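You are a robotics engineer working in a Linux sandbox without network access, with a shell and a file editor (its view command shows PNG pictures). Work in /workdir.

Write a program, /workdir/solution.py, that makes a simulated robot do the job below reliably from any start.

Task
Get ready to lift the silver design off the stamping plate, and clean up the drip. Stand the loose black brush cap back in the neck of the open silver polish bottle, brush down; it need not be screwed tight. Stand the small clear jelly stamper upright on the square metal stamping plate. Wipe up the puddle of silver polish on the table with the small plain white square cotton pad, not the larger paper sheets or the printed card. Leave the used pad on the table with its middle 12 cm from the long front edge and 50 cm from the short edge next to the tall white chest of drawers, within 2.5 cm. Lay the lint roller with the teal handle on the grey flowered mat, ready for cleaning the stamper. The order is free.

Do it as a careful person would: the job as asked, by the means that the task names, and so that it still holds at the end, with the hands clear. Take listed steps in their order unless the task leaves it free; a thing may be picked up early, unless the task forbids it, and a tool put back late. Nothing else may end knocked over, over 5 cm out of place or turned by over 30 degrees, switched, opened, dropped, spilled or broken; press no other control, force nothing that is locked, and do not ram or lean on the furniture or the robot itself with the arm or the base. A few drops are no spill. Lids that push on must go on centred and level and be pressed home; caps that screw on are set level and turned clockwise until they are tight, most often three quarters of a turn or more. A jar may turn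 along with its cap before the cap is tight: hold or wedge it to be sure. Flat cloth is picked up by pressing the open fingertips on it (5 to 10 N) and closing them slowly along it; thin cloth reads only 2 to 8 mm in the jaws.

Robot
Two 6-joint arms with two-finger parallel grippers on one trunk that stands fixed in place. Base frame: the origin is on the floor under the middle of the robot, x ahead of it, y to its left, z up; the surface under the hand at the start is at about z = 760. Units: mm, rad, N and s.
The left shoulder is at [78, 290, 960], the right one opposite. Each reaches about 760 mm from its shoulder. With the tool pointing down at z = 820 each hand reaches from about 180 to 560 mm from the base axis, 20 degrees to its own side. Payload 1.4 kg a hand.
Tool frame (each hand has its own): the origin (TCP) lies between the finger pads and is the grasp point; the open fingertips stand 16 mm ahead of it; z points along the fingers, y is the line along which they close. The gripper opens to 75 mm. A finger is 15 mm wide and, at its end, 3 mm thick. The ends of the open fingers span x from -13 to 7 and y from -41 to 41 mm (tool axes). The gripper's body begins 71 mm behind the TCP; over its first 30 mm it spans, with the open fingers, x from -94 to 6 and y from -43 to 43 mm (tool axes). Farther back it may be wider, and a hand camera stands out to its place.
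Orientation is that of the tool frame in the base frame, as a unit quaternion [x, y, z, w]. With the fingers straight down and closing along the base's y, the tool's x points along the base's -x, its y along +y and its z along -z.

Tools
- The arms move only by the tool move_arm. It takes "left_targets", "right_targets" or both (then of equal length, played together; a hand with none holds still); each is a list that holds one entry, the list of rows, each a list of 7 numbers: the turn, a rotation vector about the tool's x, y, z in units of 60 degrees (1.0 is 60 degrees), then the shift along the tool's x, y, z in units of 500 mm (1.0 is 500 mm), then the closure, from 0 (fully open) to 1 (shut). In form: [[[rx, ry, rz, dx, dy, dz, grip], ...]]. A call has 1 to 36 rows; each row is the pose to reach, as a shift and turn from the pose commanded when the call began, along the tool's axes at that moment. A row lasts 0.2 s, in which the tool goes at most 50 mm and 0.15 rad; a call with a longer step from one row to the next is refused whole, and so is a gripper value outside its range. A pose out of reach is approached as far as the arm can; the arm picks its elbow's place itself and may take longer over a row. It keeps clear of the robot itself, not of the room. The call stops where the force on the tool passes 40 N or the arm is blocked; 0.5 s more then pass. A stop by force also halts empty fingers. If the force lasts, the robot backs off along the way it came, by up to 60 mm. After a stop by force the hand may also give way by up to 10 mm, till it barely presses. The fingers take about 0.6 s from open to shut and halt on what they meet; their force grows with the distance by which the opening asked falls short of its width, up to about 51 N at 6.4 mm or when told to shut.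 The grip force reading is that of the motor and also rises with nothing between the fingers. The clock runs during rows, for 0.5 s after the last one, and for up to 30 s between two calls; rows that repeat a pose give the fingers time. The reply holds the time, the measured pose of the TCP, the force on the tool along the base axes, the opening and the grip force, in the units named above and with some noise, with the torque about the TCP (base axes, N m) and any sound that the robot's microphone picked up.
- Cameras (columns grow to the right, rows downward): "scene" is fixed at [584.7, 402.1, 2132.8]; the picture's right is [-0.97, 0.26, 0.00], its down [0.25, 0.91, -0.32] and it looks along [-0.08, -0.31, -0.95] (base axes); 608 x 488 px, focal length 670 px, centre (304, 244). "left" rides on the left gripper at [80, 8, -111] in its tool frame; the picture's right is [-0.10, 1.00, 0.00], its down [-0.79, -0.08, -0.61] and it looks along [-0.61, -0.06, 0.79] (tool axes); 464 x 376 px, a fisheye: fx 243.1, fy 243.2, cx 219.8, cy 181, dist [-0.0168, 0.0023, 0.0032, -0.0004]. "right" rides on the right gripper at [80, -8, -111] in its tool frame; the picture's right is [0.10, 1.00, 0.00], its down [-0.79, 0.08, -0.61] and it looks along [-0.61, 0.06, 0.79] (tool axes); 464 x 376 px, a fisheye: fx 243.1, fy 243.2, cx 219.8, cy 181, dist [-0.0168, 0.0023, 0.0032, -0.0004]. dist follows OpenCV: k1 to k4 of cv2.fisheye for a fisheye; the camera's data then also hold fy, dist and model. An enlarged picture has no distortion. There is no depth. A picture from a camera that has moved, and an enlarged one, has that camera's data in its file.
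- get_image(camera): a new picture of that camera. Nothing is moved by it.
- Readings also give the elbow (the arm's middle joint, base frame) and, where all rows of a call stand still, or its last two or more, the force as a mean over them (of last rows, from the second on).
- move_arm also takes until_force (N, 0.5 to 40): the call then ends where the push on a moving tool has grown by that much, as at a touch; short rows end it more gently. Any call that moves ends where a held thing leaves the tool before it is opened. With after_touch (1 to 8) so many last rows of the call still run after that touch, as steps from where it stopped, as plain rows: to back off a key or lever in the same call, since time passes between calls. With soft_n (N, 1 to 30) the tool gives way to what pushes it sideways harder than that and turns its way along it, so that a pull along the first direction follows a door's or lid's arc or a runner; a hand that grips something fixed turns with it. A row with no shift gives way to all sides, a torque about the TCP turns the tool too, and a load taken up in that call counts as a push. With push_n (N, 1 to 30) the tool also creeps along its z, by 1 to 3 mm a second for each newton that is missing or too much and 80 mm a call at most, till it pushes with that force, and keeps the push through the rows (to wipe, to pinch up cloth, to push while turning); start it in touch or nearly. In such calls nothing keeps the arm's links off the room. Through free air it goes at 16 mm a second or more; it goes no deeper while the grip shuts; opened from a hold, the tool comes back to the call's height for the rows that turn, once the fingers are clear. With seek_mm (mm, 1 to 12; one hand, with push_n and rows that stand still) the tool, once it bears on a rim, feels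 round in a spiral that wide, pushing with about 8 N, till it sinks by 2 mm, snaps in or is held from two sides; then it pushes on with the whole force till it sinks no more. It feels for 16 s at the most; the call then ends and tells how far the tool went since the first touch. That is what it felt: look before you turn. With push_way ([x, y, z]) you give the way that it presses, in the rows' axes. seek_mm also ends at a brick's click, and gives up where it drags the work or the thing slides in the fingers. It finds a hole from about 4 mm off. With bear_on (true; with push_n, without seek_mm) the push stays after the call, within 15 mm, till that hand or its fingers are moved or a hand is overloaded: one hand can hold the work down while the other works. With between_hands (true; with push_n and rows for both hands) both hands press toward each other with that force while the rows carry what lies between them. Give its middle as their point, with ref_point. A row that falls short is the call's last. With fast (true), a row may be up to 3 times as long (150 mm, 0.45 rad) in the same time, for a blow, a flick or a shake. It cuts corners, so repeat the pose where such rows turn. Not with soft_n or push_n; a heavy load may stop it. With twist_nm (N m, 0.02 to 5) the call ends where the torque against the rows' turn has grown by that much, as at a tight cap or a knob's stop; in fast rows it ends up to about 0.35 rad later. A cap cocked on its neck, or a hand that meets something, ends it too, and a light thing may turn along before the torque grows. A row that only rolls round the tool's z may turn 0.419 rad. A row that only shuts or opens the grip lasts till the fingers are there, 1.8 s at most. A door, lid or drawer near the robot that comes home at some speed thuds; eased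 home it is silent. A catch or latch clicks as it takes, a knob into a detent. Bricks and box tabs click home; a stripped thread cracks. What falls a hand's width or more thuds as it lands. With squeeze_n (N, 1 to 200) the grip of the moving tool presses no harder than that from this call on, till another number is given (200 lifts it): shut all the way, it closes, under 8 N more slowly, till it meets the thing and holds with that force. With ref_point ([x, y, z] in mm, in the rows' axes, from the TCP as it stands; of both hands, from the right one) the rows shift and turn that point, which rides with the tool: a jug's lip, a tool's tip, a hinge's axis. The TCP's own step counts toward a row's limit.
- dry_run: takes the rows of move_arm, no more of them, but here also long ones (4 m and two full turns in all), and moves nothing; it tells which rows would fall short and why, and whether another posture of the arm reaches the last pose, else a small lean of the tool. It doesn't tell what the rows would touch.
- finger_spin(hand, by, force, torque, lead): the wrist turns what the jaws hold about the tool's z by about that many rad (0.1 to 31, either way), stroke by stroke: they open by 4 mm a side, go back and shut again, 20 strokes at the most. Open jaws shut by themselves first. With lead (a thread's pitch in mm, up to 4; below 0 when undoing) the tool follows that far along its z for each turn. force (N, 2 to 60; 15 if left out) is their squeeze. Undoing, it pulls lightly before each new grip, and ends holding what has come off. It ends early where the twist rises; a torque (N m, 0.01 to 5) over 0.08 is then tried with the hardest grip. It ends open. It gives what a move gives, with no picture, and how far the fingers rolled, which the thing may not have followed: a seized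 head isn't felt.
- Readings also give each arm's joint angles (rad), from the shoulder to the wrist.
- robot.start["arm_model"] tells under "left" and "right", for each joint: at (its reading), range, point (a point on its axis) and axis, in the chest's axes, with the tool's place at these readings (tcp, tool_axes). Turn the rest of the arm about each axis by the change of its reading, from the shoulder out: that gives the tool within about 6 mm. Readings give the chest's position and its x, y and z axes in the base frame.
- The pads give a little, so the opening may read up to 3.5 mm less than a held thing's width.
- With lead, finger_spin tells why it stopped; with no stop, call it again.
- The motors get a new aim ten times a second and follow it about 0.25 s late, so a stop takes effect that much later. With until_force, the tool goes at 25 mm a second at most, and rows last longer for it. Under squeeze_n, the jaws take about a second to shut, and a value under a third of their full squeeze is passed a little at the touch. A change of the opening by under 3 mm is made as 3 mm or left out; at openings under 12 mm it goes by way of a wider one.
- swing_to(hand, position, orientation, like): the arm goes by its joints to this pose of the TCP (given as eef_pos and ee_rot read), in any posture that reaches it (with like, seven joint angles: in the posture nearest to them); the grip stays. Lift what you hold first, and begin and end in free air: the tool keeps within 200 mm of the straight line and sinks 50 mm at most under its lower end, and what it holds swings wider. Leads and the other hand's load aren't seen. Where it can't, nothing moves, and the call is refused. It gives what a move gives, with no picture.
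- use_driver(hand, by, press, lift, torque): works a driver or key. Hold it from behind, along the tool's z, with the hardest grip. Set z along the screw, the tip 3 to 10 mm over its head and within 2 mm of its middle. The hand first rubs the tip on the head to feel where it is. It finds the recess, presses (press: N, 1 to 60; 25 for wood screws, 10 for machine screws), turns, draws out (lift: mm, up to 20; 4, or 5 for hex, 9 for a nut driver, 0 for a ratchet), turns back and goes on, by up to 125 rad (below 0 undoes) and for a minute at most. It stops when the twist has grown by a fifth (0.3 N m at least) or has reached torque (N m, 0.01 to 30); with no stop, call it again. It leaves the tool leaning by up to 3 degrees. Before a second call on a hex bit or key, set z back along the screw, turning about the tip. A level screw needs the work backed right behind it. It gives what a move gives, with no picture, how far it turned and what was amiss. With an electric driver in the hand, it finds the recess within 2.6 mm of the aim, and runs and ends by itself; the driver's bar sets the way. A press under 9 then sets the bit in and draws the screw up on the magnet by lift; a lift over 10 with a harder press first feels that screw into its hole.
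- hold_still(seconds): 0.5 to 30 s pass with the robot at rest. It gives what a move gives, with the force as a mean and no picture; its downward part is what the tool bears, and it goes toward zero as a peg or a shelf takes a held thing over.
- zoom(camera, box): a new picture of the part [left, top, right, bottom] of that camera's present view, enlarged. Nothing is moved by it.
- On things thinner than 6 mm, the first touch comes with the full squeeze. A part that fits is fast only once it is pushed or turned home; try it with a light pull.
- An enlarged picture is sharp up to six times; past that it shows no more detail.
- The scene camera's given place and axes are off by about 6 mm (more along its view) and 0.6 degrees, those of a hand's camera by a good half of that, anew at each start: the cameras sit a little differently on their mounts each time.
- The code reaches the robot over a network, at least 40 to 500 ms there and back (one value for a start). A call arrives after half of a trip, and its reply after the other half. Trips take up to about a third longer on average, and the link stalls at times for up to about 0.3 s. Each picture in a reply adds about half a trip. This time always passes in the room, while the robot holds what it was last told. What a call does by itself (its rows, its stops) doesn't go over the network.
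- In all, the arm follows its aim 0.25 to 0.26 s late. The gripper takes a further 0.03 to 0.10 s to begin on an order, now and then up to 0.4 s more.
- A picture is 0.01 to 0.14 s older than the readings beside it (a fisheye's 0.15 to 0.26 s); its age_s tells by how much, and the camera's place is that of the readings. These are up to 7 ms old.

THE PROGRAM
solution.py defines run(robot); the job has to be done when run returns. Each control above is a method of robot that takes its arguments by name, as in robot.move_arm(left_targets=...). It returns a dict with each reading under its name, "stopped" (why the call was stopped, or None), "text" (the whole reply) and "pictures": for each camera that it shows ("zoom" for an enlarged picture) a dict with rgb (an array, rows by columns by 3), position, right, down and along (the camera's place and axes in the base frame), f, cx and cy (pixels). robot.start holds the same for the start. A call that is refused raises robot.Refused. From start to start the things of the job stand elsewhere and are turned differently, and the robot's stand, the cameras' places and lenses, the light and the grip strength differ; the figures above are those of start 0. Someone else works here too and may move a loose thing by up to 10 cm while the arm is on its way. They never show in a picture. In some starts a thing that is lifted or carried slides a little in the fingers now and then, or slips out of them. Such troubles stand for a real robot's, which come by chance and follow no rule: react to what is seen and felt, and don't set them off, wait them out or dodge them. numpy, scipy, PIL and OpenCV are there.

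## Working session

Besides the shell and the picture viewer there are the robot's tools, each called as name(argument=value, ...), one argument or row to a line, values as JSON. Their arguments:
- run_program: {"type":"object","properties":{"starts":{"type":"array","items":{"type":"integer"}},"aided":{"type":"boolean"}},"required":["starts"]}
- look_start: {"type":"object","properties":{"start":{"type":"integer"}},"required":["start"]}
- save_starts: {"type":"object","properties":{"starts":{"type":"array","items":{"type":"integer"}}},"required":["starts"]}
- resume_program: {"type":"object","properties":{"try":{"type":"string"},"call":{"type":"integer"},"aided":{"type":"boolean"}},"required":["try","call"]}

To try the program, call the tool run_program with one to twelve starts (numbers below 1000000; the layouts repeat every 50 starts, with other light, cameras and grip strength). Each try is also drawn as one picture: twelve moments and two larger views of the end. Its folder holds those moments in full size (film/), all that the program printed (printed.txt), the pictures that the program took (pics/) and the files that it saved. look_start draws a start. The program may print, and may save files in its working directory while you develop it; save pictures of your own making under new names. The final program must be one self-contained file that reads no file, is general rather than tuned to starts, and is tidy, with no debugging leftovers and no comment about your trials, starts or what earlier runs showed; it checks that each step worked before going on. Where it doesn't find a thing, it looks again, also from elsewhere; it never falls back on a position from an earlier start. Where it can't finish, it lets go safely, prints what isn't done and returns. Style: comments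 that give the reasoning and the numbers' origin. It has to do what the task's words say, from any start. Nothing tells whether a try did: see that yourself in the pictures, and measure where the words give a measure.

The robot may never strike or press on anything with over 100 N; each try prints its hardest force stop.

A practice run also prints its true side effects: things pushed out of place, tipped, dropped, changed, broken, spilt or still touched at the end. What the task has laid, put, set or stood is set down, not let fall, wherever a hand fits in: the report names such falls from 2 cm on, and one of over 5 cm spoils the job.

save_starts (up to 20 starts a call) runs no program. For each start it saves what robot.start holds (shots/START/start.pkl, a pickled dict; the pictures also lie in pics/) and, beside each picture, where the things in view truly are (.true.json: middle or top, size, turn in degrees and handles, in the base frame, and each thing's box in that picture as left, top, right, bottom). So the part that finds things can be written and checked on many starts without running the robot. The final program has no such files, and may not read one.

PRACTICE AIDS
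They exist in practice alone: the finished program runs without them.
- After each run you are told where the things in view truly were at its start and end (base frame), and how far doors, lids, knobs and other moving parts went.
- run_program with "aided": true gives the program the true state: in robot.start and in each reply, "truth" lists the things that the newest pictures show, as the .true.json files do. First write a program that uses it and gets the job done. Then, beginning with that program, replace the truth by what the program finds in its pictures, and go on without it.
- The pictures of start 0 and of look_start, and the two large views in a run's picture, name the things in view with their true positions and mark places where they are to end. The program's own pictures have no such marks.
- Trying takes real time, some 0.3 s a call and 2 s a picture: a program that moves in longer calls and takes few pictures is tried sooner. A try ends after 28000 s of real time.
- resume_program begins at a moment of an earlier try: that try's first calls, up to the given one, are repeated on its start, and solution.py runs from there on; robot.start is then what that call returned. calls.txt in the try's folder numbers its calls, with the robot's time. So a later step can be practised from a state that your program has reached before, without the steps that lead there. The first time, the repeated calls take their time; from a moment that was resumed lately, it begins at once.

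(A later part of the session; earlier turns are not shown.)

run_program(
  starts=[4,1],
  aided=true,
)

```text
start 4: the program ran to its end; ended at 144 s after 68 calls; force stops 0; side effects: none; picture: runs/016_start4/film.png
truly, at the start (base frame, mm): polish brush cap middle [591.0, -15.0, 770.0], turned 32.0 degrees; silver stamping polish middle [530.0, -147.0, 785.0], turned -17.0 degrees; jelly stamper middle [720.0, 177.0, 784.0], turned 75.0 degrees; penguin stamping plate middle [589.0, 12.0, 762.0], turned 126.0 degrees; cotton pad middle [350.0, -150.0, 761.0], its own corners [[319.0, -127.0, 761.0], [327.0, -181.0, 761.0], [381.0, -173.0, 761.0], [373.0, -119.0, 761.0]], 100% lying open; table front strip top [305.0, 0.0, 760.0], turned -90.0 degrees; lint roller middle [358.0, 186.0, 783.0], turned 73.0 degrees; flowered work mat middle [598.0, 0.0, 761.0], turned -90.0 degrees; sticky roll middle [373.0, 236.0, 783.0], turned to -0.0 degrees (shut 0.0, open 360.0); practice nail on the grey stand middle [483.0, 115.0, 778.0], turned -78.0 degrees; practice nail on the white stand middle [490.0, 170.0, 778.0], turned -95.0 degrees; polish brush cap middle [505.0, -255.0, 798.0], turned -115.0 degrees; blue stamping polish middle [505.0, -255.0, 783.0], turned -115.0 degrees; practice nail on the pink stand middle [500.0, 255.0, 777.0], turned -86.0 degrees; polish brush cap middle [515.0, -315.0, 798.0], turned -101.0 degrees; practice nail on the black stand middle [550.0, 175.0, 778.0], turned -104.0 degrees
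truly, at the end (base frame, mm): polish brush cap middle [591.0, -15.0, 770.0], turned 32.0 degrees; silver stamping polish middle [530.0, -147.0, 785.0], turned -17.0 degrees; jelly stamper middle [720.0, 177.0, 784.0], turned 75.0 degrees; penguin stamping plate middle [589.0, 12.0, 762.0], turned 126.0 degrees; cotton pad middle [356.0, -75.0, 761.0], its own corners [[330.0, -47.0, 761.0], [329.0, -102.0, 761.0], [383.0, -102.0, 761.0], [384.0, -48.0, 761.0]], 100% lying open; table front strip top [305.0, 0.0, 760.0], turned -90.0 degrees; lint roller middle [358.0, 186.0, 783.0], turned 73.0 degrees; flowered work mat middle [598.0, 0.0, 761.0], turned -90.0 degrees; sticky roll middle [373.0, 236.0, 783.0], turned to -0.0 degrees (shut 0.0, open 360.0)
truly, parts that move: sticky roll turns from 0 (shut) to 360 (open) degrees: -0 at the start, -0 to -0 on the way, -0 at the end
loc False [0.1 0.1 0.1]
on None [342.9 -57.6 779. ] 34.2 [-3.6, -5.5, 7.6]
-40 None [343.6 -43.8 779.5] 33.9 [-2.5, -6.8, 7.6]
-30 None [343.8 -31.8 779.8] 33.9 [-3.6, -6.1, 7.2]
-20 None [345.  -21.3 779.9] 33.9 [-3.9, -6.6, 7.9]
-10 None [345.8 -10.5 780. ] 33.9 [-3.0, -6.3, 7.7]
0 None [346.2  -0.3 780.4] 33.9 [-2.4, -6.8, 7.3]
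10 None [346.4  10.1 780.3] 33.9 [-7.1, -9.4, 9.0]
20 None [346.3  19.9 780.8] 33.9 [-2.9, -6.8, 7.5]
30 None [345.6  29.5 780.7] 33.9 [-3.2, -7.0, 7.4]
40 None [345.7  40.4 780.9] 33.9 [-3.5, -8.2, 6.5]
back None [359.4 -56.  780.5] 33.9 [3.4, 6.5, 10.4]

start 1: the program ran to its end; ended at 160 s after 76 calls; force stops 0; side effects: none; picture: runs/016_start1/film.png
truly, at the start (base frame, mm): polish brush cap middle [591.0, 35.0, 770.0], turned 32.0 degrees; silver stamping polish middle [506.0, 38.0, 785.0], turned 76.0 degrees; jelly stamper middle [612.0, 233.0, 784.0], turned 47.0 degrees; penguin stamping plate middle [589.0, 62.0, 762.0], turned 126.0 degrees; cotton pad middle [350.0, -100.0, 761.0], its own corners [[319.0, -77.0, 761.0], [327.0, -131.0, 761.0], [381.0, -123.0, 761.0], [373.0, -69.0, 761.0]], 100% lying open; table front strip top [305.0, 50.0, 760.0], turned -90.0 degrees; lint roller middle [381.0, 378.0, 783.0], turned -129.0 degrees; flowered work mat middle [598.0, 50.0, 761.0], turned -90.0 degrees; practice nail on the grey stand middle [483.0, 165.0, 778.0], turned -78.0 degrees; sticky roll middle [349.0, 338.0, 783.0], turned to -0.0 degrees (shut 0.0, open 360.0); practice nail on the white stand middle [490.0, 220.0, 778.0], turned -95.0 degrees; polish brush cap middle [505.0, -205.0, 798.0], turned -115.0 degrees; blue stamping polish middle [505.0, -205.0, 783.0], turned -115.0 degrees; practice nail on the pink stand middle [500.0, 305.0, 777.0], turned -86.0 degrees; practice nail on the black stand middle [550.0, 225.0, 778.0], turned -104.0 degrees; polish brush cap middle [515.0, -265.0, 798.0], turned -101.0 degrees
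truly, at the end (base frame, mm): polish brush cap middle [591.0, 35.0, 770.0], turned 32.0 degrees; silver stamping polish middle [506.0, 38.0, 785.0], turned 76.0 degrees; jelly stamper middle [612.0, 233.0, 784.0], turned 47.0 degrees; penguin stamping plate middle [589.0, 62.0, 762.0], turned 126.0 degrees; cotton pad middle [358.0, -13.0, 761.0], its own corners [[325.0, 6.0, 761.0], [339.0, -46.0, 761.0], [392.0, -31.0, 761.0], [377.0, 21.0, 761.0]], 100% lying open; table front strip top [305.0, 50.0, 760.0], turned -90.0 degrees; lint roller middle [381.0, 378.0, 783.0], turned -129.0 degrees; flowered work mat middle [598.0, 50.0, 761.0], turned -90.0 degrees; sticky roll middle [349.0, 338.0, 783.0], turned to -0.0 degrees (shut 0.0, open 360.0)
truly, parts that move: sticky roll turns from 0 (shut) to 360 (open) degrees: -0 at the start, -0 to -0 on the way, -0 at the end; jelly stamper head slides from 0 (shut) to 4 (open) mm: -0 at the start, -0 to -0 on the way, -0 at the end
loc True [5.7 0.6 0.8]
on None [351.3  -2.4 778.7] 34.2 [-3.8, -5.7, 6.1]
-40 None [351.9  10.6 778.8] 33.9 [-2.5, -6.3, 7.7]
-30 None [352.1  20.7 779.1] 33.9 [-2.4, -7.7, 8.5]
-20 None [354.3  33.5 778.8] 33.9 [-3.1, -7.0, 8.2]
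-10 None [355.   42.2 778.9] 33.9 [-4.5, -7.4, 7.6]
0 None [354.9  54.8 779.1] 33.9 [-0.2, -3.5, 7.3]
10 None [354.5  63.1 779.1] 33.9 [-2.8, -8.3, 7.1]
20 None [354.1  72.1 779.1] 33.9 [-3.2, -7.6, 7.3]
30 None [354.   83.5 779.1] 33.9 [-3.8, -8.5, 8.5]
40 None [354.   93.1 779.1] 33.9 [-4.8, -9.4, 7.1]
back None [367.4  14.4 780.8] 33.6 [0.8, 6.8, 9.4]
```

```bash
cd /workdir && python show.py 'w.*' 200 7 016_start4 016_start1
```

```text
28
```

View /workdir/v/a.png

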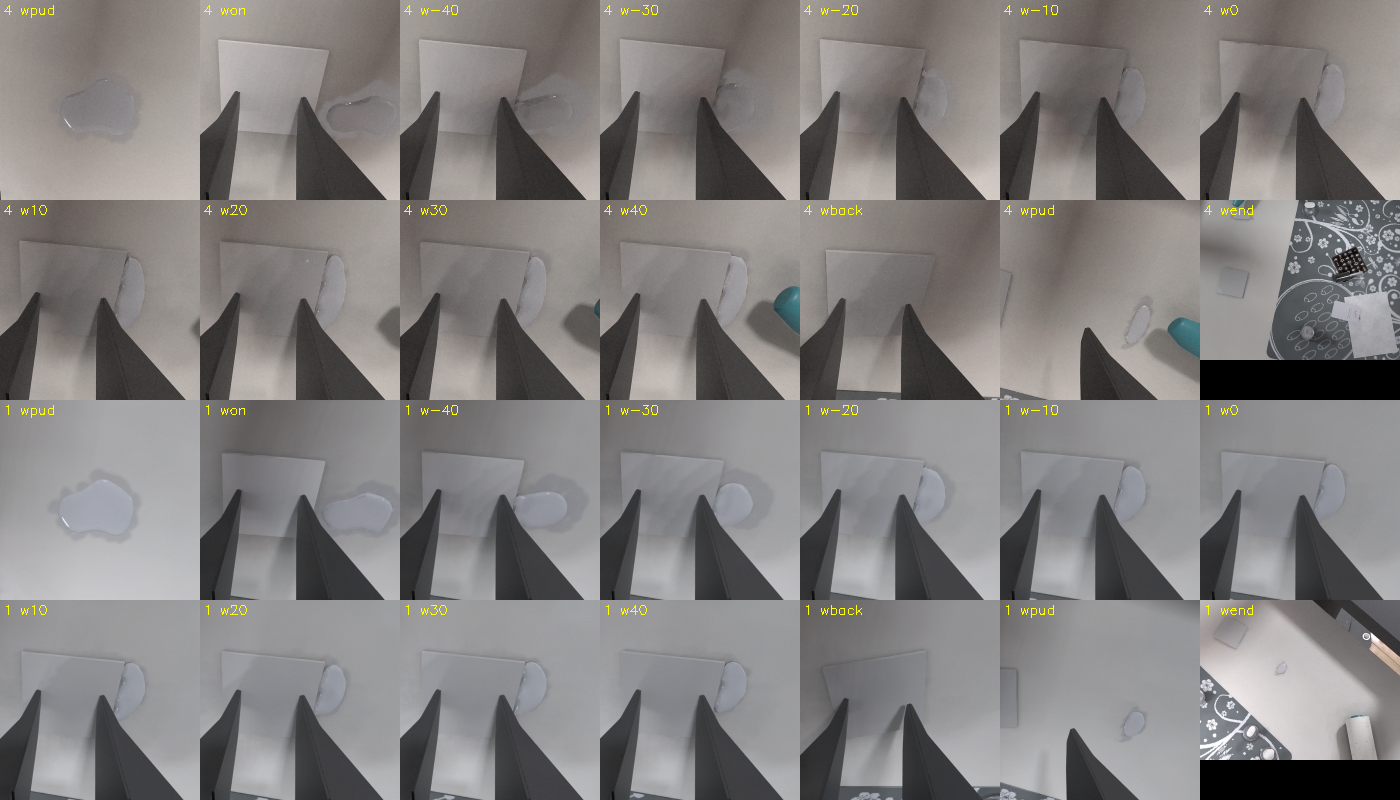

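```bash
cd /workdir && cat > exp2.py <<'EOF'
from exp1 import *
def run(robot):
    robot=dev.Rec(robot)
    arms,sc,mat,T,m,W=setup(robot)
    a=arms['right'];calib(a,mat)
    pad=W(T['cotton pad']['centre']);pud=W(m+[-245,0,0]);goal=W(m+[-298,-250,0]);A=m[1]>25
    R=leaning(.14,0.);op=30
    def st(tag,r=None):
        print(tag,r and r[:60],a.pose()[0],a.width(),a.reply['right_contact_force'],a.reply['time']);p,A=a.pose();dev.keep('w'+tag,a.enlarged(np.array([at_height(p,760)]),100))
    a.swing([a.solve(at_height(pad,900),R)[0],a.solve(at_height(pad,800),R)[0]],opening=op);p0=a.pose()[0];print('loc',a.locate() is not None,a.pose()[0]-p0)
    pad=pad+[0 if A else 6,0,0]
    a.shift(at_height(pad,784),R);a.shift(at_height(pad,783),R)
    a.play([a.aim]*8,push_n=5)
    def drag(to,step=10):
        p,A=a.aim;d=(to-a.pose()[0])*[1,1,0];n=int(np.linalg.norm(d)//step)+1
        return a.play([(p+d*i/n,A) for i in range(1,n+1)],push_n=4)
    def wait(tag):
        a.reply=robot.hold_still(seconds=30);st(tag)
    def look():
        here=a.pose()[0];a.shift(at_height(here,830),R);st('up');a.shift(at_height(here,800),R);a.shift(at_height(here,783),R);a.play([a.aim]*8,push_n=5)
    drag(pud+[0,-50,0])
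    if A:
        st('in',drag(pud+[0,-20,0],1));wait('30');wait('60');
        st('in',drag(pud+[0,-5,0],1));wait('30');
        here=a.pose()[0];a.shift(at_height(here,800),R);wait('free');wait('free');a.shift(at_height(here,783),R);a.play([a.aim]*8,push_n=5);st('again')
        st('in',drag(pud+[0,10,0],1));wait('30')
        for d in ([0,-30],[-65,-30],[-65,100],[0,100]): drag(pud+[*d,0])
        st('round');st('in',drag(pud+[0,60,0],1));wait('30');st('in',drag(pud+[0,30,0],1));wait('30');drag(pud+[0,70,0]);look()
    else:
        st('in',drag(pud+[0,0,0],2))
        for d in ([0,-30],[-65,-30],[-65,35]): drag(pud+[*d,0])
        st('side');st('in',drag(pud+[0,35,0],1));wait('30')
        for d in ([-30,35],[-30,-30],[35,-30]): drag(pud+[*d,0])
        st('first');st('fast',drag(pud+[35,50,0],30));st('fast',drag(pud+[35,-30,0],30));look()
    here=a.pose()[0];a.shift(at_height(here,850),R);a.swing([a.park])
    for v in sc.cover(corners(pud,(60,80)),.5): dev.keep('wend',v)
EOF
```

```text
(no output)
```

run_program(
  starts=[4,1],
  aided=true,
)

```text
start 4: the program ran to its end; ended at 175 s after 65 calls; force stops 0; side effects: none; picture: runs/017_start4/film.png
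truly, at the start (base frame, mm): polish brush cap middle [591.0, -15.0, 770.0], turned 32.0 degrees; silver stamping polish middle [530.0, -147.0, 785.0], turned -17.0 degrees; jelly stamper middle [720.0, 177.0, 784.0], turned 75.0 degrees; penguin stamping plate middle [589.0, 12.0, 762.0], turned 126.0 degrees; cotton pad middle [350.0, -150.0, 761.0], its own corners [[319.0, -127.0, 761.0], [327.0, -181.0, 761.0], [381.0, -173.0, 761.0], [373.0, -119.0, 761.0]], 100% lying open; table front strip top [305.0, 0.0, 760.0], turned -90.0 degrees; lint roller middle [358.0, 186.0, 783.0], turned 73.0 degrees; flowered work mat middle [598.0, 0.0, 761.0], turned -90.0 degrees; sticky roll middle [373.0, 236.0, 783.0], turned to -0.0 degrees (shut 0.0, open 360.0); practice nail on the grey stand middle [483.0, 115.0, 778.0], turned -78.0 degrees; practice nail on the white stand middle [490.0, 170.0, 778.0], turned -95.0 degrees; polish brush cap middle [505.0, -255.0, 798.0], turned -115.0 degrees; blue stamping polish middle [505.0, -255.0, 783.0], turned -115.0 degrees; practice nail on the pink stand middle [500.0, 255.0, 777.0], turned -86.0 degrees; polish brush cap middle [515.0, -315.0, 798.0], turned -101.0 degrees; practice nail on the black stand middle [550.0, 175.0, 778.0], turned -104.0 degrees
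truly, at the end (base frame, mm): polish brush cap middle [591.0, -15.0, 770.0], turned 32.0 degrees; silver stamping polish middle [530.0, -147.0, 785.0], turned -17.0 degrees; jelly stamper middle [720.0, 177.0, 784.0], turned 75.0 degrees; penguin stamping plate middle [589.0, 12.0, 762.0], turned 126.0 degrees; cotton pad middle [380.0, 0.0, 761.0], its own corners [[347.0, 19.0, 761.0], [361.0, -32.0, 761.0], [412.0, -19.0, 761.0], [401.0, 32.0, 761.0]], 100% lying open; table front strip top [305.0, 0.0, 760.0], turned -90.0 degrees; lint roller middle [358.0, 186.0, 783.0], turned 73.0 degrees; flowered work mat middle [598.0, 0.0, 761.0], turned -90.0 degrees; sticky roll middle [373.0, 236.0, 783.0], turned to -0.0 degrees (shut 0.0, open 360.0)
truly, parts that move: sticky roll turns from 0 (shut) to 360 (open) degrees: -0 at the start, -0 to -0 on the way, -0 at the end; dispenser lid turns from 0 (shut) to 125 (open) degrees: 0 at the start, 0 to 0 on the way, 0 at the end
loc True [6.2 0.1 0.5]
in None [339.9  -4.9 779.3] 30.2 [-3.5, -5.6, 6.1] 82.2
side None [260.5  12.3 779.9] 30.4 [1.8, -3.7, 6.9] 89.5
in None [342.7  36.6 779.9] 30.2 [-6.0, -2.4, 6.2] 110.8
30 None [344.1  36.5 780.3] 30.2 [-5.5, -1.6, 6.6] 142.5
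first None [356.7 -47.1 779.9] 30.2 [-5.9, 1.0, 6.5] 149.7
fast None [369.7  15.1 779.3] 30.2 [-6.2, -8.4, 8.4] 152.2
fast None [377.    5.8 780.5] 29.9 [3.0, 8.4, 7.2] 154.3
up None [383.5 -11.4 804.2] 30.2 [-2.9, -1.9, 0.3] 157.4

start 1: the program ran to its end; ended at 378 s after 86 calls; force stops 0; side effects: none; picture: runs/017_start1/film.png
truly, at the start (base frame, mm): polish brush cap middle [591.0, 35.0, 770.0], turned 32.0 degrees; silver stamping polish middle [506.0, 38.0, 785.0], turned 76.0 degrees; jelly stamper middle [612.0, 233.0, 784.0], turned 47.0 degrees; penguin stamping plate middle [589.0, 62.0, 762.0], turned 126.0 degrees; cotton pad middle [350.0, -100.0, 761.0], its own corners [[319.0, -77.0, 761.0], [327.0, -131.0, 761.0], [381.0, -123.0, 761.0], [373.0, -69.0, 761.0]], 100% lying open; table front strip top [305.0, 50.0, 760.0], turned -90.0 degrees; lint roller middle [381.0, 378.0, 783.0], turned -129.0 degrees; flowered work mat middle [598.0, 50.0, 761.0], turned -90.0 degrees; practice nail on the grey stand middle [483.0, 165.0, 778.0], turned -78.0 degrees; sticky roll middle [349.0, 338.0, 783.0], turned to -0.0 degrees (shut 0.0, open 360.0); practice nail on the white stand middle [490.0, 220.0, 778.0], turned -95.0 degrees; polish brush cap middle [505.0, -205.0, 798.0], turned -115.0 degrees; blue stamping polish middle [505.0, -205.0, 783.0], turned -115.0 degrees; practice nail on the pink stand middle [500.0, 305.0, 777.0], turned -86.0 degrees; practice nail on the black stand middle [550.0, 225.0, 778.0], turned -104.0 degrees; polish brush cap middle [515.0, -265.0, 798.0], turned -101.0 degrees
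truly, at the end (base frame, mm): polish brush cap middle [591.0, 35.0, 770.0], turned 32.0 degrees; silver stamping polish middle [506.0, 38.0, 785.0], turned 76.0 degrees; jelly stamper middle [612.0, 233.0, 784.0], turned 47.0 degrees; penguin stamping plate middle [589.0, 62.0, 762.0], turned 126.0 degrees; cotton pad middle [370.0, 78.0, 761.0], its own corners [[346.0, 106.0, 761.0], [341.0, 53.0, 761.0], [395.0, 49.0, 761.0], [398.0, 104.0, 761.0]], 100% lying open; table front strip top [305.0, 50.0, 760.0], turned -90.0 degrees; lint roller middle [381.0, 378.0, 783.0], turned -129.0 degrees; flowered work mat middle [598.0, 50.0, 761.0], turned -90.0 degrees; sticky roll middle [349.0, 338.0, 783.0], turned to -0.0 degrees (shut 0.0, open 360.0); polish brush cap middle [520.0, -330.0, 798.0], turned -59.0 degrees
truly, parts that move: sticky roll turns from 0 (shut) to 360 (open) degrees: -0 at the start, -0 to -0 on the way, -0 at the end; jelly stamper head slides from 0 (shut) to 4 (open) mm: -0 at the start, -0 to -0 on the way, -0 at the end
loc True [ 6.4 -0.6  0.5]
in None [351.7  27.  778.7] 30.2 [-2.6, -6.0, 6.2] 67.1
30 None [351.6  28.5 778.8] 30.0 [-1.8, -4.5, 6.2] 97.8
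60 None [351.2  29.5 778.9] 30.2 [-0.7, -3.7, 6.8] 128.6
in None [352.4  42.8 779. ] 30.0 [-1.4, -5.6, 7.5] 133.3
30 None [352.7  43.9 779.1] 30.0 [-2.8, -5.8, 6.5] 164.1
free None [354.   50.7 781. ] 30.2 [2.5, 1.6, 0.7] 196.1
free None [353.9  51.5 781.6] 30.2 [0.2, 0.5, -0.3] 226.8
again None [358.7  54.2 779.1] 30.5 [-0.4, -1.8, 6.6] 230.4
in None [356.7  56.4 779. ] 30.5 [-3.2, -6.0, 6.6] 233.3
30 None [356.7  56.5 778.9] 30.5 [-1.1, -5.1, 6.4] 264.1
round None [309.5 161.4 792.5] 29.7 [-5.8, -4.5, 8.0] 273.4
in None [358.9 121.4 780.2] 29.4 [-0.1, 6.8, 6.2] 288.0
30 None [361.2 119.9 779.9] 29.4 [-2.1, 2.7, 5.8] 318.8
in None [365.8  86.9 780.3] 29.1 [3.7, 8.4, 6.7] 327.7
30 None [365.8  85.5 780. ] 29.1 [1.1, 5.7, 7.0] 358.4
up None [350.3  85.5 798.6] 29.7 [-7.2, -8.3, 0.1] 362.1
```

```bash
cd /workdir && python show.py 'w.*' 200 7 017_start4 017_start1
```

```text
26
```

View /workdir/v/a.png

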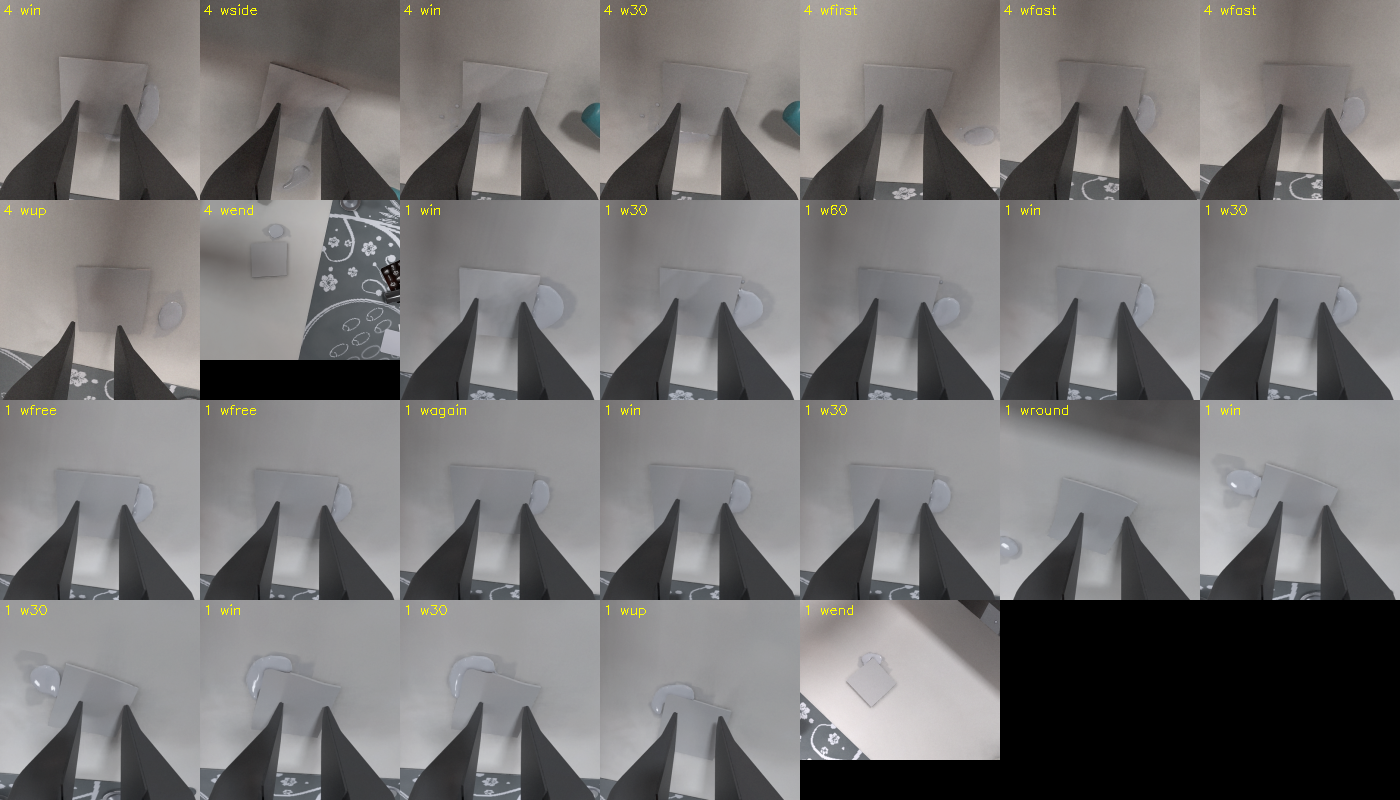

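```bash
cd /workdir && cat > t9.py <<'EOF'
from tools import *
import dev;M=dev.load()
ims=[]
for run,tag in (('016_start1','front'),('016_start1','wend'),('017_start1','wend'),('015_start1','end'),('016_start4','front'),('016_start4','wend'),('017_start4','wend'),('015_start4','end')):
    V=dev.views(run,M);c=V[0].extra['centre']
    pts=M.grid(M.at_height(c,760)+[-245,-10,0],(70,110),.65)
    im=M.mosaic([v for v in V if v.tag==tag],pts);im=np.clip((im-np.median(im))*2+128,0,255).astype(np.uint8)
    cv2.putText(im,run+tag,(3,14),0,.45,(255,255,0));ims.append(im)
save('v/a.png',tile(ims,4))
EOF
python t9.py
```

```text
(no output)
```

View /workdir/v/a.png

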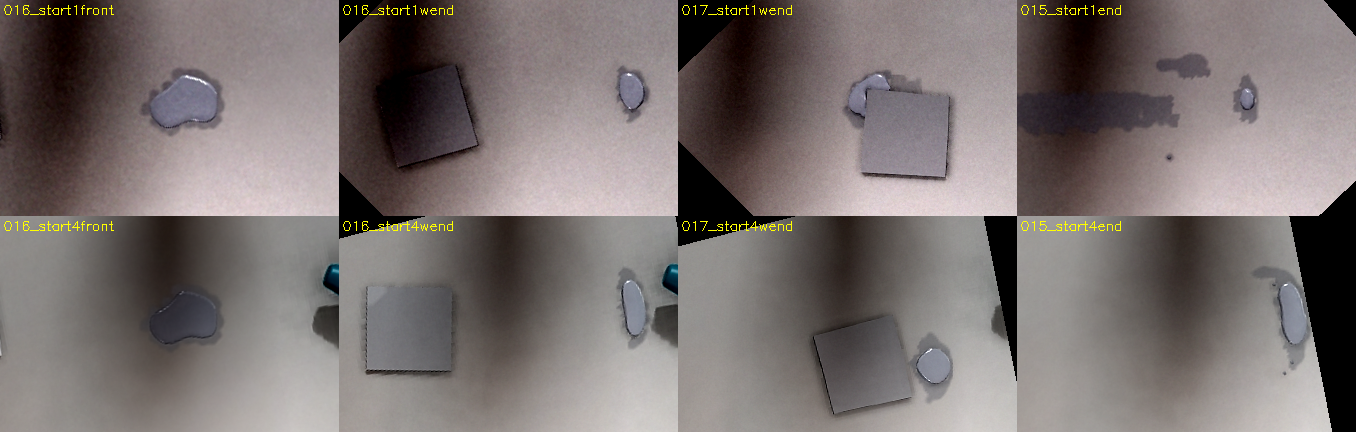

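```bash
cd /workdir && python show.py 'w.*' 232 6 015_start1
```

```text
14
```

View /workdir/v/a.png

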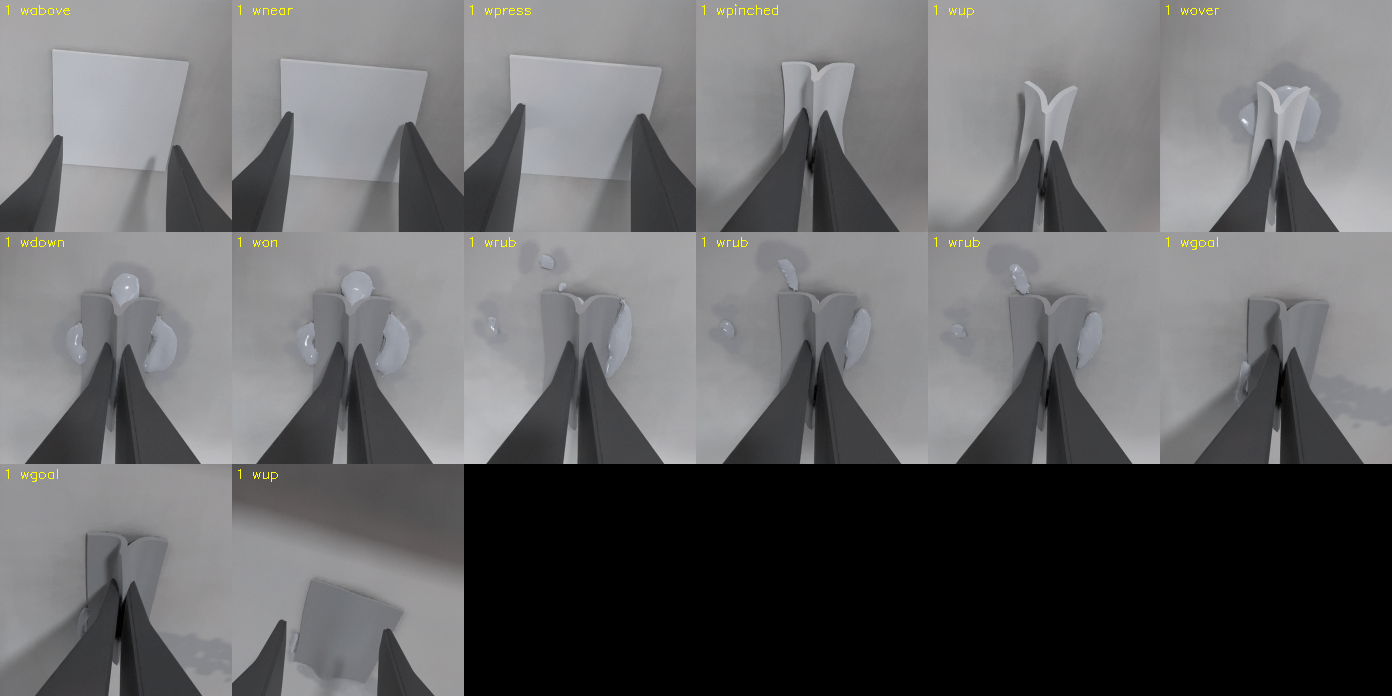

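```bash
cd /workdir && python -c "
import dev
C=dev.calls('017_start1')
for n,(name,kw,r) in enumerate(C):
    if 'push_n' in kw: print(n,r['text'][:900]);print([k for k in r if k not in C[0][2]]);break
print(C[n+1][2]['text'][:400])
for n,(name,kw,r) in enumerate(C):
    if 'push_n' in kw and n>58: print(n,len(kw['right_targets'][0]),r['right_eef_pos'],r['right_joint angles'],r['right_contact_force'],r['stopped'],r['text'].split('time')[0][:200])
"
```

```text
39 time: 56.6
left_eef_pos: [129.4, 490.5, 1010.9]
left_ee_rot: [-0.576, 0.818, -0.001, -0.001]
left_contact_force: [0.8, -0.1, -0.8]
left_mean force: [0.25, 0.15, -0.07]
left_torque: [0.0, 0.02, 0.01]
left_width: 75.0
left_grip_force: 0.1
left_joint angles: [-1.222, -0.089, 0.0, 1.789, 1.443, 1.571, 0.005]
left_elbow: [59.0, 297.0, 1223.0]
right_eef_pos: [345.4, -91.9, 778.4]
right_ee_rot: [-0.097, 0.995, 0.031, 0.01]
right_contact_force: [-1.3, -0.9, 5.6]
right_mean force: [-0.01, 0.1, 4.19]
right_torque: [-0.1, 0.06, -0.01]
right_width: 30.2
right_grip_force: 0.1
right_joint angles: [0.564, 0.651, 0.0, 1.799, 0.644, 1.525, 0.37]
right_elbow: [212.1, -203.9, 1169.9]
right joints allow a turn about the tool's z of: [1.745, -2.443]
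chest position: [-0.1, -0.0, 959.8]
chest axes: [[1.0, 0.0, 0.0001], [0.0, 1.0, 0.0], [-0.0001, 0.0, 1.0]]
['left_mean force', 'right_mean force', "right joints allow a turn about the tool's z of"]
time: 59.2
left_eef_pos: [129.3, 490.5, 1010.9]
left_ee_rot: [-0.576, 0.818, -0.001, -0.001]
left_contact_force: [-0.3, -0.9, 0.1]
left_torque: [0.01, 0.0, -0.01]
left_width: 75.0
left_grip_force: 0.1
left_joint angles: [-1.222, -0.089, 0.0, 1.789, 1.443, 1.571, 0.005]
left_elbow: [59.0, 297.0, 1223.0]
right_eef_pos: [348.1, 2.7, 779.5]
right_ee_rot: [-0.099, 0.995, 0.029, 0.009]
right_contact_for
59 11 [354.4, 61.0, 781.0] [0.813, 1.004, 0.0, 1.131, 0.93, 1.52, 0.621] [-3.2, -6.0, 6.6] None 
63 4 [356.3, 55.7, 782.8] [0.794, 0.906, 0.0, 1.312, 0.764, 1.494, 0.607] [2.8, 5.0, 7.2] None 
64 8 [319.7, 43.4, 785.3] [0.846, 0.677, 0.0, 1.73, 0.445, 1.534, 0.665] [7.8, 4.4, 7.4] None 
65 12 [257.4, 110.0, 783.0] [1.059, 0.89, 0.0, 1.328, 0.815, 1.599, 0.862] [-1.3, -8.6, 8.9] None 
66 11 [307.5, 167.5, 796.0] [1.004, 1.37, 0.0, 0.351, 1.306, 1.506, 0.803] [-5.8, -4.5, 8.0] None 
68 36 [319.1, 152.3, 784.0] [0.955, 1.304, 0.0, 0.538, 1.197, 1.449, 0.754] [0.8, 7.1, 7.5] None 
69 30 [357.5, 126.4, 783.5] [0.885, 1.227, 0.0, 0.684, 1.093, 1.499, 0.686] [-0.1, 6.8, 6.2] None 
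73 36 [365.9, 111.7, 784.6] [0.853, 1.049, 0.0, 1.033, 0.833, 1.489, 0.66] [1.2, 7.3, 7.4] None 
74 2 [363.8, 91.3, 783.3] [0.836, 1.028, 0.0, 1.073, 0.867, 1.51, 0.653] [3.7, 8.4, 6.7] None 
78 4 [360.0, 95.5, 781.1] [0.869, 1.124, 0.0, 0.888, 1.028, 1.585, 0.686] [-4.1, -8.5, 9.2] None 
83 8 [345.7, 86.7, 781.3] [0.859, 1.236, 0.0, 0.688, 1.241, 1.511, 0.651] [5.4, 5.6, 7.4] None 
```

```bash
cd /workdir && cat > exp2.py <<'EOF'
from exp1 import *
def run(robot):
    robot=dev.Rec(robot)
    arms,sc,mat,T,m,W=setup(robot)
    a=arms['right'];calib(a,mat)
    pad=W(T['cotton pad']['centre']);pud=W(m+[-245,0,0]);goal=W(m+[-298,-250,0]);A=m[1]>25
    R=leaning(.14,0.);op=40
    def st(tag,r=None):
        print(tag,r and r[:60],a.pose()[0],a.width(),a.reply['right_contact_force'],a.reply['time']);p,A=a.pose();dev.keep('w'+tag,a.enlarged(np.array([at_height(p,760)]),100))
    a.swing([a.solve(at_height(pad,900),R)[0],a.solve(at_height(pad,800),R)[0]],opening=op);p0=a.pose()[0];print('loc',a.locate() is not None,a.pose()[0]-p0)
    a.shift(at_height(pad,786),R);a.shift(at_height(pad,783),R)
    def drag(to,step=10,f=1):
        p,A=a.aim;d=(to-a.pose()[0])*[1,1,0];n=int(np.linalg.norm(d)//step)+1
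        return a.play([(p+d*i/n,A) for i in range(1,n+1)],push_n=f)
    def wait(tag):
        a.reply=robot.hold_still(seconds=30);st(tag)
    def lift():
        p,A=a.aim;a.play([(p+[0,0,z],A) for z in (15,30,45,60)]);a.swing([a.inverse(*a.aim)[0]])
    def land(p):
        a.swing([a.solve(at_height(p,800),R)[0]]);a.shift(at_height(p,786),R);a.shift(at_height(p,782),R);a.play([a.aim]*8,push_n=1)
    if A:
        a.play([a.aim]*8,push_n=6)
        for w in (32,24,16,8,0): a.play([a.aim]*3,w,push_n=6,squeeze_n=10)
        lift();st('held');a.swing([a.solve(at_height(pud,830),R)[0]]);a.shift(at_height(pud,805),R);st('over');a.shift(at_height(pud,792),R);st('low');wait('dip')
        a.jaws(20);st('20');a.jaws(40);st('40');a.shift(at_height(pud,820),R);st('laid');wait('30');wait('60')
        land(pud);st('landed');st('away',drag(pud+[0,-90,0],2))
    else:
        a.play([a.aim]*8,push_n=1);st('touch')
        drag(pud+[0,-50,0]);st('in',drag(pud+[0,-20,0],1));wait('30')
        st('in',drag(pud+[0,0,0],1));wait('30');st('in',drag(pud+[0,20,0],1));lift();wait('free');wait('free');land(pud+[0,20,0]);st('in',drag(pud+[0,35,0],1));wait('30')
        st('away',drag(pud+[0,-60,0],3))
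    lift();a.swing([a.park]);robot.hold_still(seconds=20)
    for v in sc.cover(corners(pud,(60,80)),.5): dev.keep('wend',v)
EOF
```

```text
(no output)
```

run_program(
  starts=[4,1],
  aided=true,
)

```text
start 4: the program ran to its end; ended at 313 s after 69 calls; force stops 0; side effects: none; picture: runs/018_start4/film.png
truly, at the start (base frame, mm): polish brush cap middle [591.0, -15.0, 770.0], turned 32.0 degrees; silver stamping polish middle [530.0, -147.0, 785.0], turned -17.0 degrees; jelly stamper middle [720.0, 177.0, 784.0], turned 75.0 degrees; penguin stamping plate middle [589.0, 12.0, 762.0], turned 126.0 degrees; cotton pad middle [350.0, -150.0, 761.0], its own corners [[319.0, -127.0, 761.0], [327.0, -181.0, 761.0], [381.0, -173.0, 761.0], [373.0, -119.0, 761.0]], 100% lying open; table front strip top [305.0, 0.0, 760.0], turned -90.0 degrees; lint roller middle [358.0, 186.0, 783.0], turned 73.0 degrees; flowered work mat middle [598.0, 0.0, 761.0], turned -90.0 degrees; sticky roll middle [373.0, 236.0, 783.0], turned to -0.0 degrees (shut 0.0, open 360.0); practice nail on the grey stand middle [483.0, 115.0, 778.0], turned -78.0 degrees; practice nail on the white stand middle [490.0, 170.0, 778.0], turned -95.0 degrees; polish brush cap middle [505.0, -255.0, 798.0], turned -115.0 degrees; blue stamping polish middle [505.0, -255.0, 783.0], turned -115.0 degrees; practice nail on the pink stand middle [500.0, 255.0, 777.0], turned -86.0 degrees; polish brush cap middle [515.0, -315.0, 798.0], turned -101.0 degrees; practice nail on the black stand middle [550.0, 175.0, 778.0], turned -104.0 degrees
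truly, at the end (base frame, mm): polish brush cap middle [591.0, -15.0, 770.0], turned 32.0 degrees; silver stamping polish middle [530.0, -147.0, 785.0], turned -17.0 degrees; jelly stamper middle [720.0, 177.0, 784.0], turned 75.0 degrees; penguin stamping plate middle [589.0, 12.0, 762.0], turned 126.0 degrees; cotton pad middle [366.0, -31.0, 761.0], its own corners [[336.0, -6.0, 761.0], [342.0, -61.0, 761.0], [397.0, -55.0, 761.0], [390.0, 0.0, 761.0]], 100% lying open; table front strip top [305.0, 0.0, 760.0], turned -90.0 degrees; lint roller middle [358.0, 186.0, 783.0], turned 73.0 degrees; flowered work mat middle [598.0, 0.0, 761.0], turned -90.0 degrees; sticky roll middle [373.0, 236.0, 783.0], turned to -0.0 degrees (shut 0.0, open 360.0)
truly, parts that move: sticky roll turns from 0 (shut) to 360 (open) degrees: -0 at the start, -0 to -0 on the way, -0 at the end; dispenser lid turns from 0 (shut) to 125 (open) degrees: 0 at the start, 0 to 0 on the way, 0 at the end
loc True [ 6.6  3.2 -1.1]
touch None [ 343.2 -149.4  776.8] 40.0 [-0.9, -1.1, 3.4] 72.4
in None [342.5 -22.8 779.1] 40.0 [-4.1, -4.2, 5.0] 84.0
30 None [342.8 -21.6 779. ] 40.0 [-2.4, -3.4, 3.6] 115.7
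in None [343.6  -3.7 779.5] 40.0 [-0.8, -3.2, 4.0] 121.9
30 None [343.5  -2.4 779.4] 40.0 [-1.1, -3.8, 4.1] 153.7
in None [345.1  17.2 779.8] 40.0 [-4.7, -5.5, 4.1] 159.8
free None [343.2  23.8 826.1] 40.0 [0.1, -0.3, -0.6] 195.8
free None [343.9  24.1 827. ] 40.0 [-0.4, 0.1, -0.8] 227.5
in None [343.4  26.8 780.6] 40.0 [-4.6, -5.8, 3.9] 240.4
30 None [343.8  28.1 780.5] 39.7 [-2.8, -4.8, 3.4] 272.2
away None [355.9 -30.1 779.4] 39.7 [3.1, 6.5, 6.4] 279.9

start 1: the program ran to its end; ended at 219 s after 77 calls; force stops 0; side effects: none; picture: runs/018_start1/film.png
truly, at the start (base frame, mm): polish brush cap middle [591.0, 35.0, 770.0], turned 32.0 degrees; silver stamping polish middle [506.0, 38.0, 785.0], turned 76.0 degrees; jelly stamper middle [612.0, 233.0, 784.0], turned 47.0 degrees; penguin stamping plate middle [589.0, 62.0, 762.0], turned 126.0 degrees; cotton pad middle [350.0, -100.0, 761.0], its own corners [[319.0, -77.0, 761.0], [327.0, -131.0, 761.0], [381.0, -123.0, 761.0], [373.0, -69.0, 761.0]], 100% lying open; table front strip top [305.0, 50.0, 760.0], turned -90.0 degrees; lint roller middle [381.0, 378.0, 783.0], turned -129.0 degrees; flowered work mat middle [598.0, 50.0, 761.0], turned -90.0 degrees; practice nail on the grey stand middle [483.0, 165.0, 778.0], turned -78.0 degrees; sticky roll middle [349.0, 338.0, 783.0], turned to -0.0 degrees (shut 0.0, open 360.0); practice nail on the white stand middle [490.0, 220.0, 778.0], turned -95.0 degrees; polish brush cap middle [505.0, -205.0, 798.0], turned -115.0 degrees; blue stamping polish middle [505.0, -205.0, 783.0], turned -115.0 degrees; practice nail on the pink stand middle [500.0, 305.0, 777.0], turned -86.0 degrees; practice nail on the black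 stand middle [550.0, 225.0, 778.0], turned -104.0 degrees; polish brush cap middle [515.0, -265.0, 798.0], turned -101.0 degrees
truly, at the end (base frame, mm): polish brush cap middle [591.0, 35.0, 770.0], turned 32.0 degrees; silver stamping polish middle [506.0, 38.0, 785.0], turned 76.0 degrees; jelly stamper middle [612.0, 233.0, 784.0], turned 47.0 degrees; penguin stamping plate middle [589.0, 62.0, 762.0], turned 126.0 degrees; cotton pad middle [390.0, -150.0, 767.0], its own corners [[415.0, -174.0, 781.0], [368.0, -179.0, 761.0], [360.0, -128.0, 761.0], [408.0, -120.0, 779.0]], 100% lying open; table front strip top [305.0, 50.0, 760.0], turned -90.0 degrees; lint roller middle [381.0, 378.0, 783.0], turned -129.0 degrees; flowered work mat middle [598.0, 50.0, 761.0], turned -90.0 degrees; sticky roll middle [349.0, 338.0, 783.0], turned to -0.0 degrees (shut 0.0, open 360.0)
truly, parts that move: sticky roll turns from 0 (shut) to 360 (open) degrees: -0 at the start, -0 to -0 on the way, -0 at the end; jelly stamper head slides from 0 (shut) to 4 (open) mm: -0 at the start, -0 to -0 on the way, -0 at the end
loc True [ 6.5  0.2 -0. ]
held None [348.4 -97.3 817.9] 3.4 [1.8, 1.4, -1.2] 68.7
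over None [352.4  52.6 803.9] 3.4 [-7.7, -6.9, 0.9] 73.2
low None [354.1  52.3 790.8] 3.4 [3.0, 3.4, 0.9] 74.6
dip None [353.3  51.3 788.9] 3.4 [-0.2, -0.5, 0.3] 105.3
20 None [353.3  50.8 786.5] 20.2 [1.3, 1.9, 0.8] 106.9
40 None [353.   50.5 787. ] 40.3 [0.5, 1.0, 0.0] 108.4
laid None [353.1  53.6 817.2] 40.3 [4.8, 3.8, -0.9] 110.2
30 None [353.2  54.2 818.8] 40.3 [2.3, 2.2, -1.2] 140.9
60 None [353.3  54.6 820.2] 40.3 [0.8, 1.6, -1.2] 171.7
landed None [353.3  55.4 777.1] 40.3 [-0.2, -0.9, 2.6] 178.3
away None [356.3 -47.6 780. ] 40.6 [2.3, 5.3, 5.4] 188.9
```

```bash
cd /workdir && python show.py 'w.*' 200 7 018_start4 018_start1
```

```text
24
```

View /workdir/v/a.png

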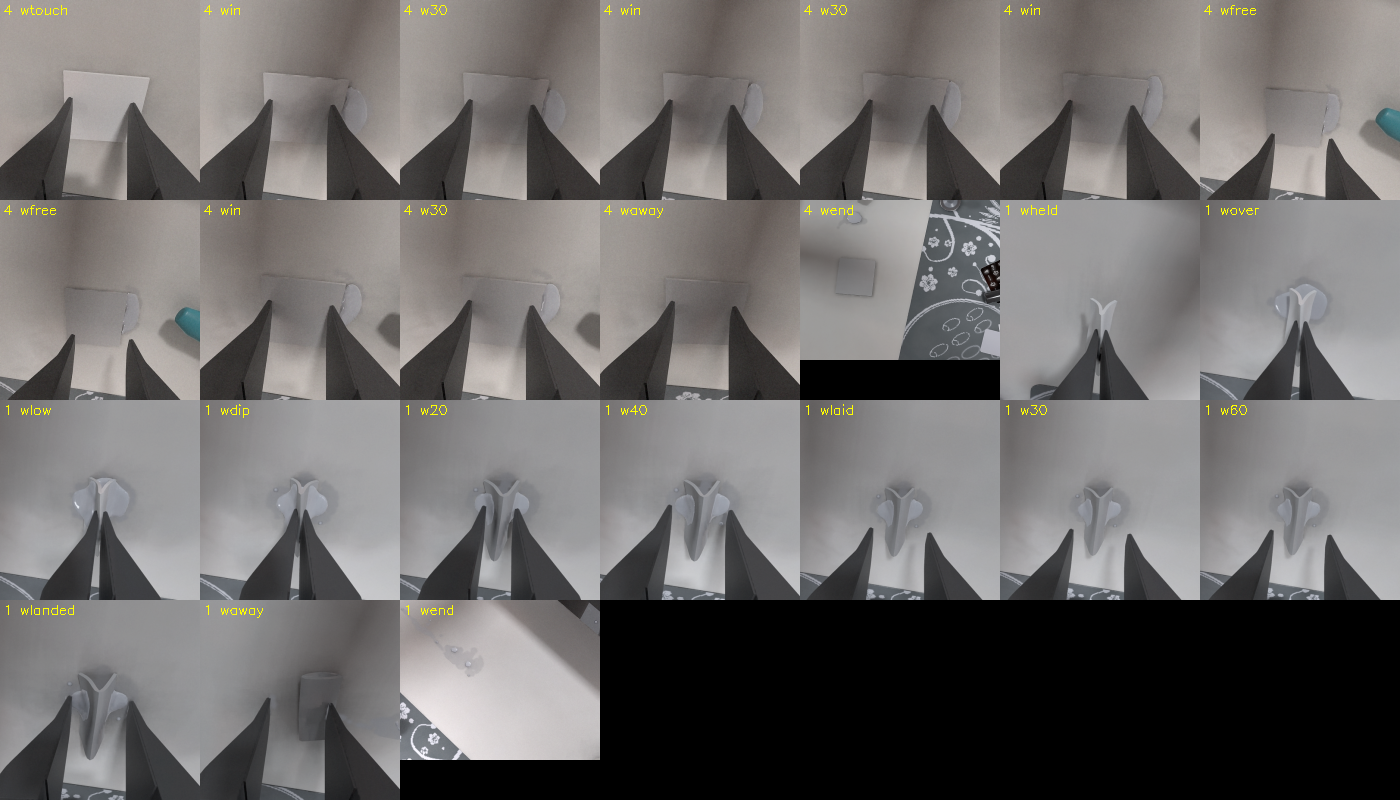

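```bash
cd /workdir && python -c "
import json,numpy as np
for s in range(30):
    T={}
    for c in ['scene','left','right']:
        for o in json.load(open(f'shots/{s}/pics/000_{c}.true.json'))['things']: T[o['name']]=o
    m=np.array(T['flowered work mat']['centre'])
    r=T.get('lint roller')
    f=lambda n:(np.array(T[n]['centre'])-m)[:2].astype(int).tolist()
    print(s,m[:2].astype(int).tolist(),'bot',f('silver stamping polish'),'st',f('jelly stamper'),'rol',r and (f('lint roller'),r['yaw']))
"
```

```text
0 [648, 50] bot [-84, -5] st [6, 133] rol ([-268, 245], -150.0)
1 [598, 50] bot [-92, -12] st [14, 183] rol ([-217, 328], -129.0)
2 [648, 0] bot [-76, -12] st [14, 178] rol ([-295, 170], -140.0)
3 [648, 100] bot [-79, 30] st [-28, 102] rol ([-355, 261], -61.0)
4 [598, 0] bot [-68, -147] st [122, 177] rol ([-240, 186], 73.0)
5 [598, 100] bot [-58, -81] st [77, 139] rol ([-282, 123], -168.0)
6 [598, 50] bot [-82, 10] st [-3, 104] rol ([-245, 343], -154.0)
7 [648, 50] bot [-68, -178] st [6, 117] rol ([-352, 168], 125.0)
8 [548, 0] bot [-66, 77] st [103, 59] rol ([-280, 289], 38.0)
9 [598, 50] bot [-101, 14] st [35, 89] rol ([-259, 411], 3.0)
10 [598, 100] bot [-55, -140] st [51, 83] rol ([-358, 158], -63.0)
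11 [598, 100] bot [-125, -99] st [89, 154] rol ([-324, 399], -155.0)
12 [598, 100] bot [-124, -115] st [26, 181] rol ([-291, 194], -42.0)
13 [598, 50] bot [-100, -172] st [65, 107] rol ([-253, 280], -165.0)
14 [648, 0] bot [-120, -65] st [93, 185] rol ([-281, 227], 35.0)
15 [648, 0] bot [-116, 2] st [4, 117] rol ([-263, 185], 93.0)
16 [598, 100] bot [-105, -154] st [112, 143] rol ([-308, 398], -41.0)
17 [548, 0] bot [-132, 58] st [60, 142] rol ([-217, 212], 76.0)
18 [648, 50] bot [-100, -131] st [6, 92] rol ([-226, 329], 78.0)
19 [598, 0] bot [-67, -102] st [-59, 105] rol ([-267, 259], 119.0)
20 [598, 100] bot [-109, -61] st [87, 68] rol ([-235, 198], -134.0)
21 [598, 50] bot [-95, -12] st [47, 107] rol ([-336, 211], -50.0)
22 [598, 100] bot [-113, 52] st [57, 154] rol ([-236, 255], -33.0)
23 [548, 100] bot [-45, -132] st [-3, 106] rol ([-234, 334], -60.0)
24 [598, 100] bot [-105, -92] st [50, 95] rol ([-318, 394], 147.0)
25 [598, 0] bot [-49, -90] st [-70, 65] rol ([-194, 277], 77.0)
26 [648, 50] bot [-58, -144] st [66, 151] rol ([-266, 139], -149.0)
27 [598, 0] bot [-95, -7] st [109, 96] rol ([-195, 368], 113.0)
28 [548, 100] bot [-121, -150] st [60, 129] rol ([-252, 146], 140.0)
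29 [598, 50] bot [-98, -180] st [107, 137] rol ([-187, 350], 91.0)
```

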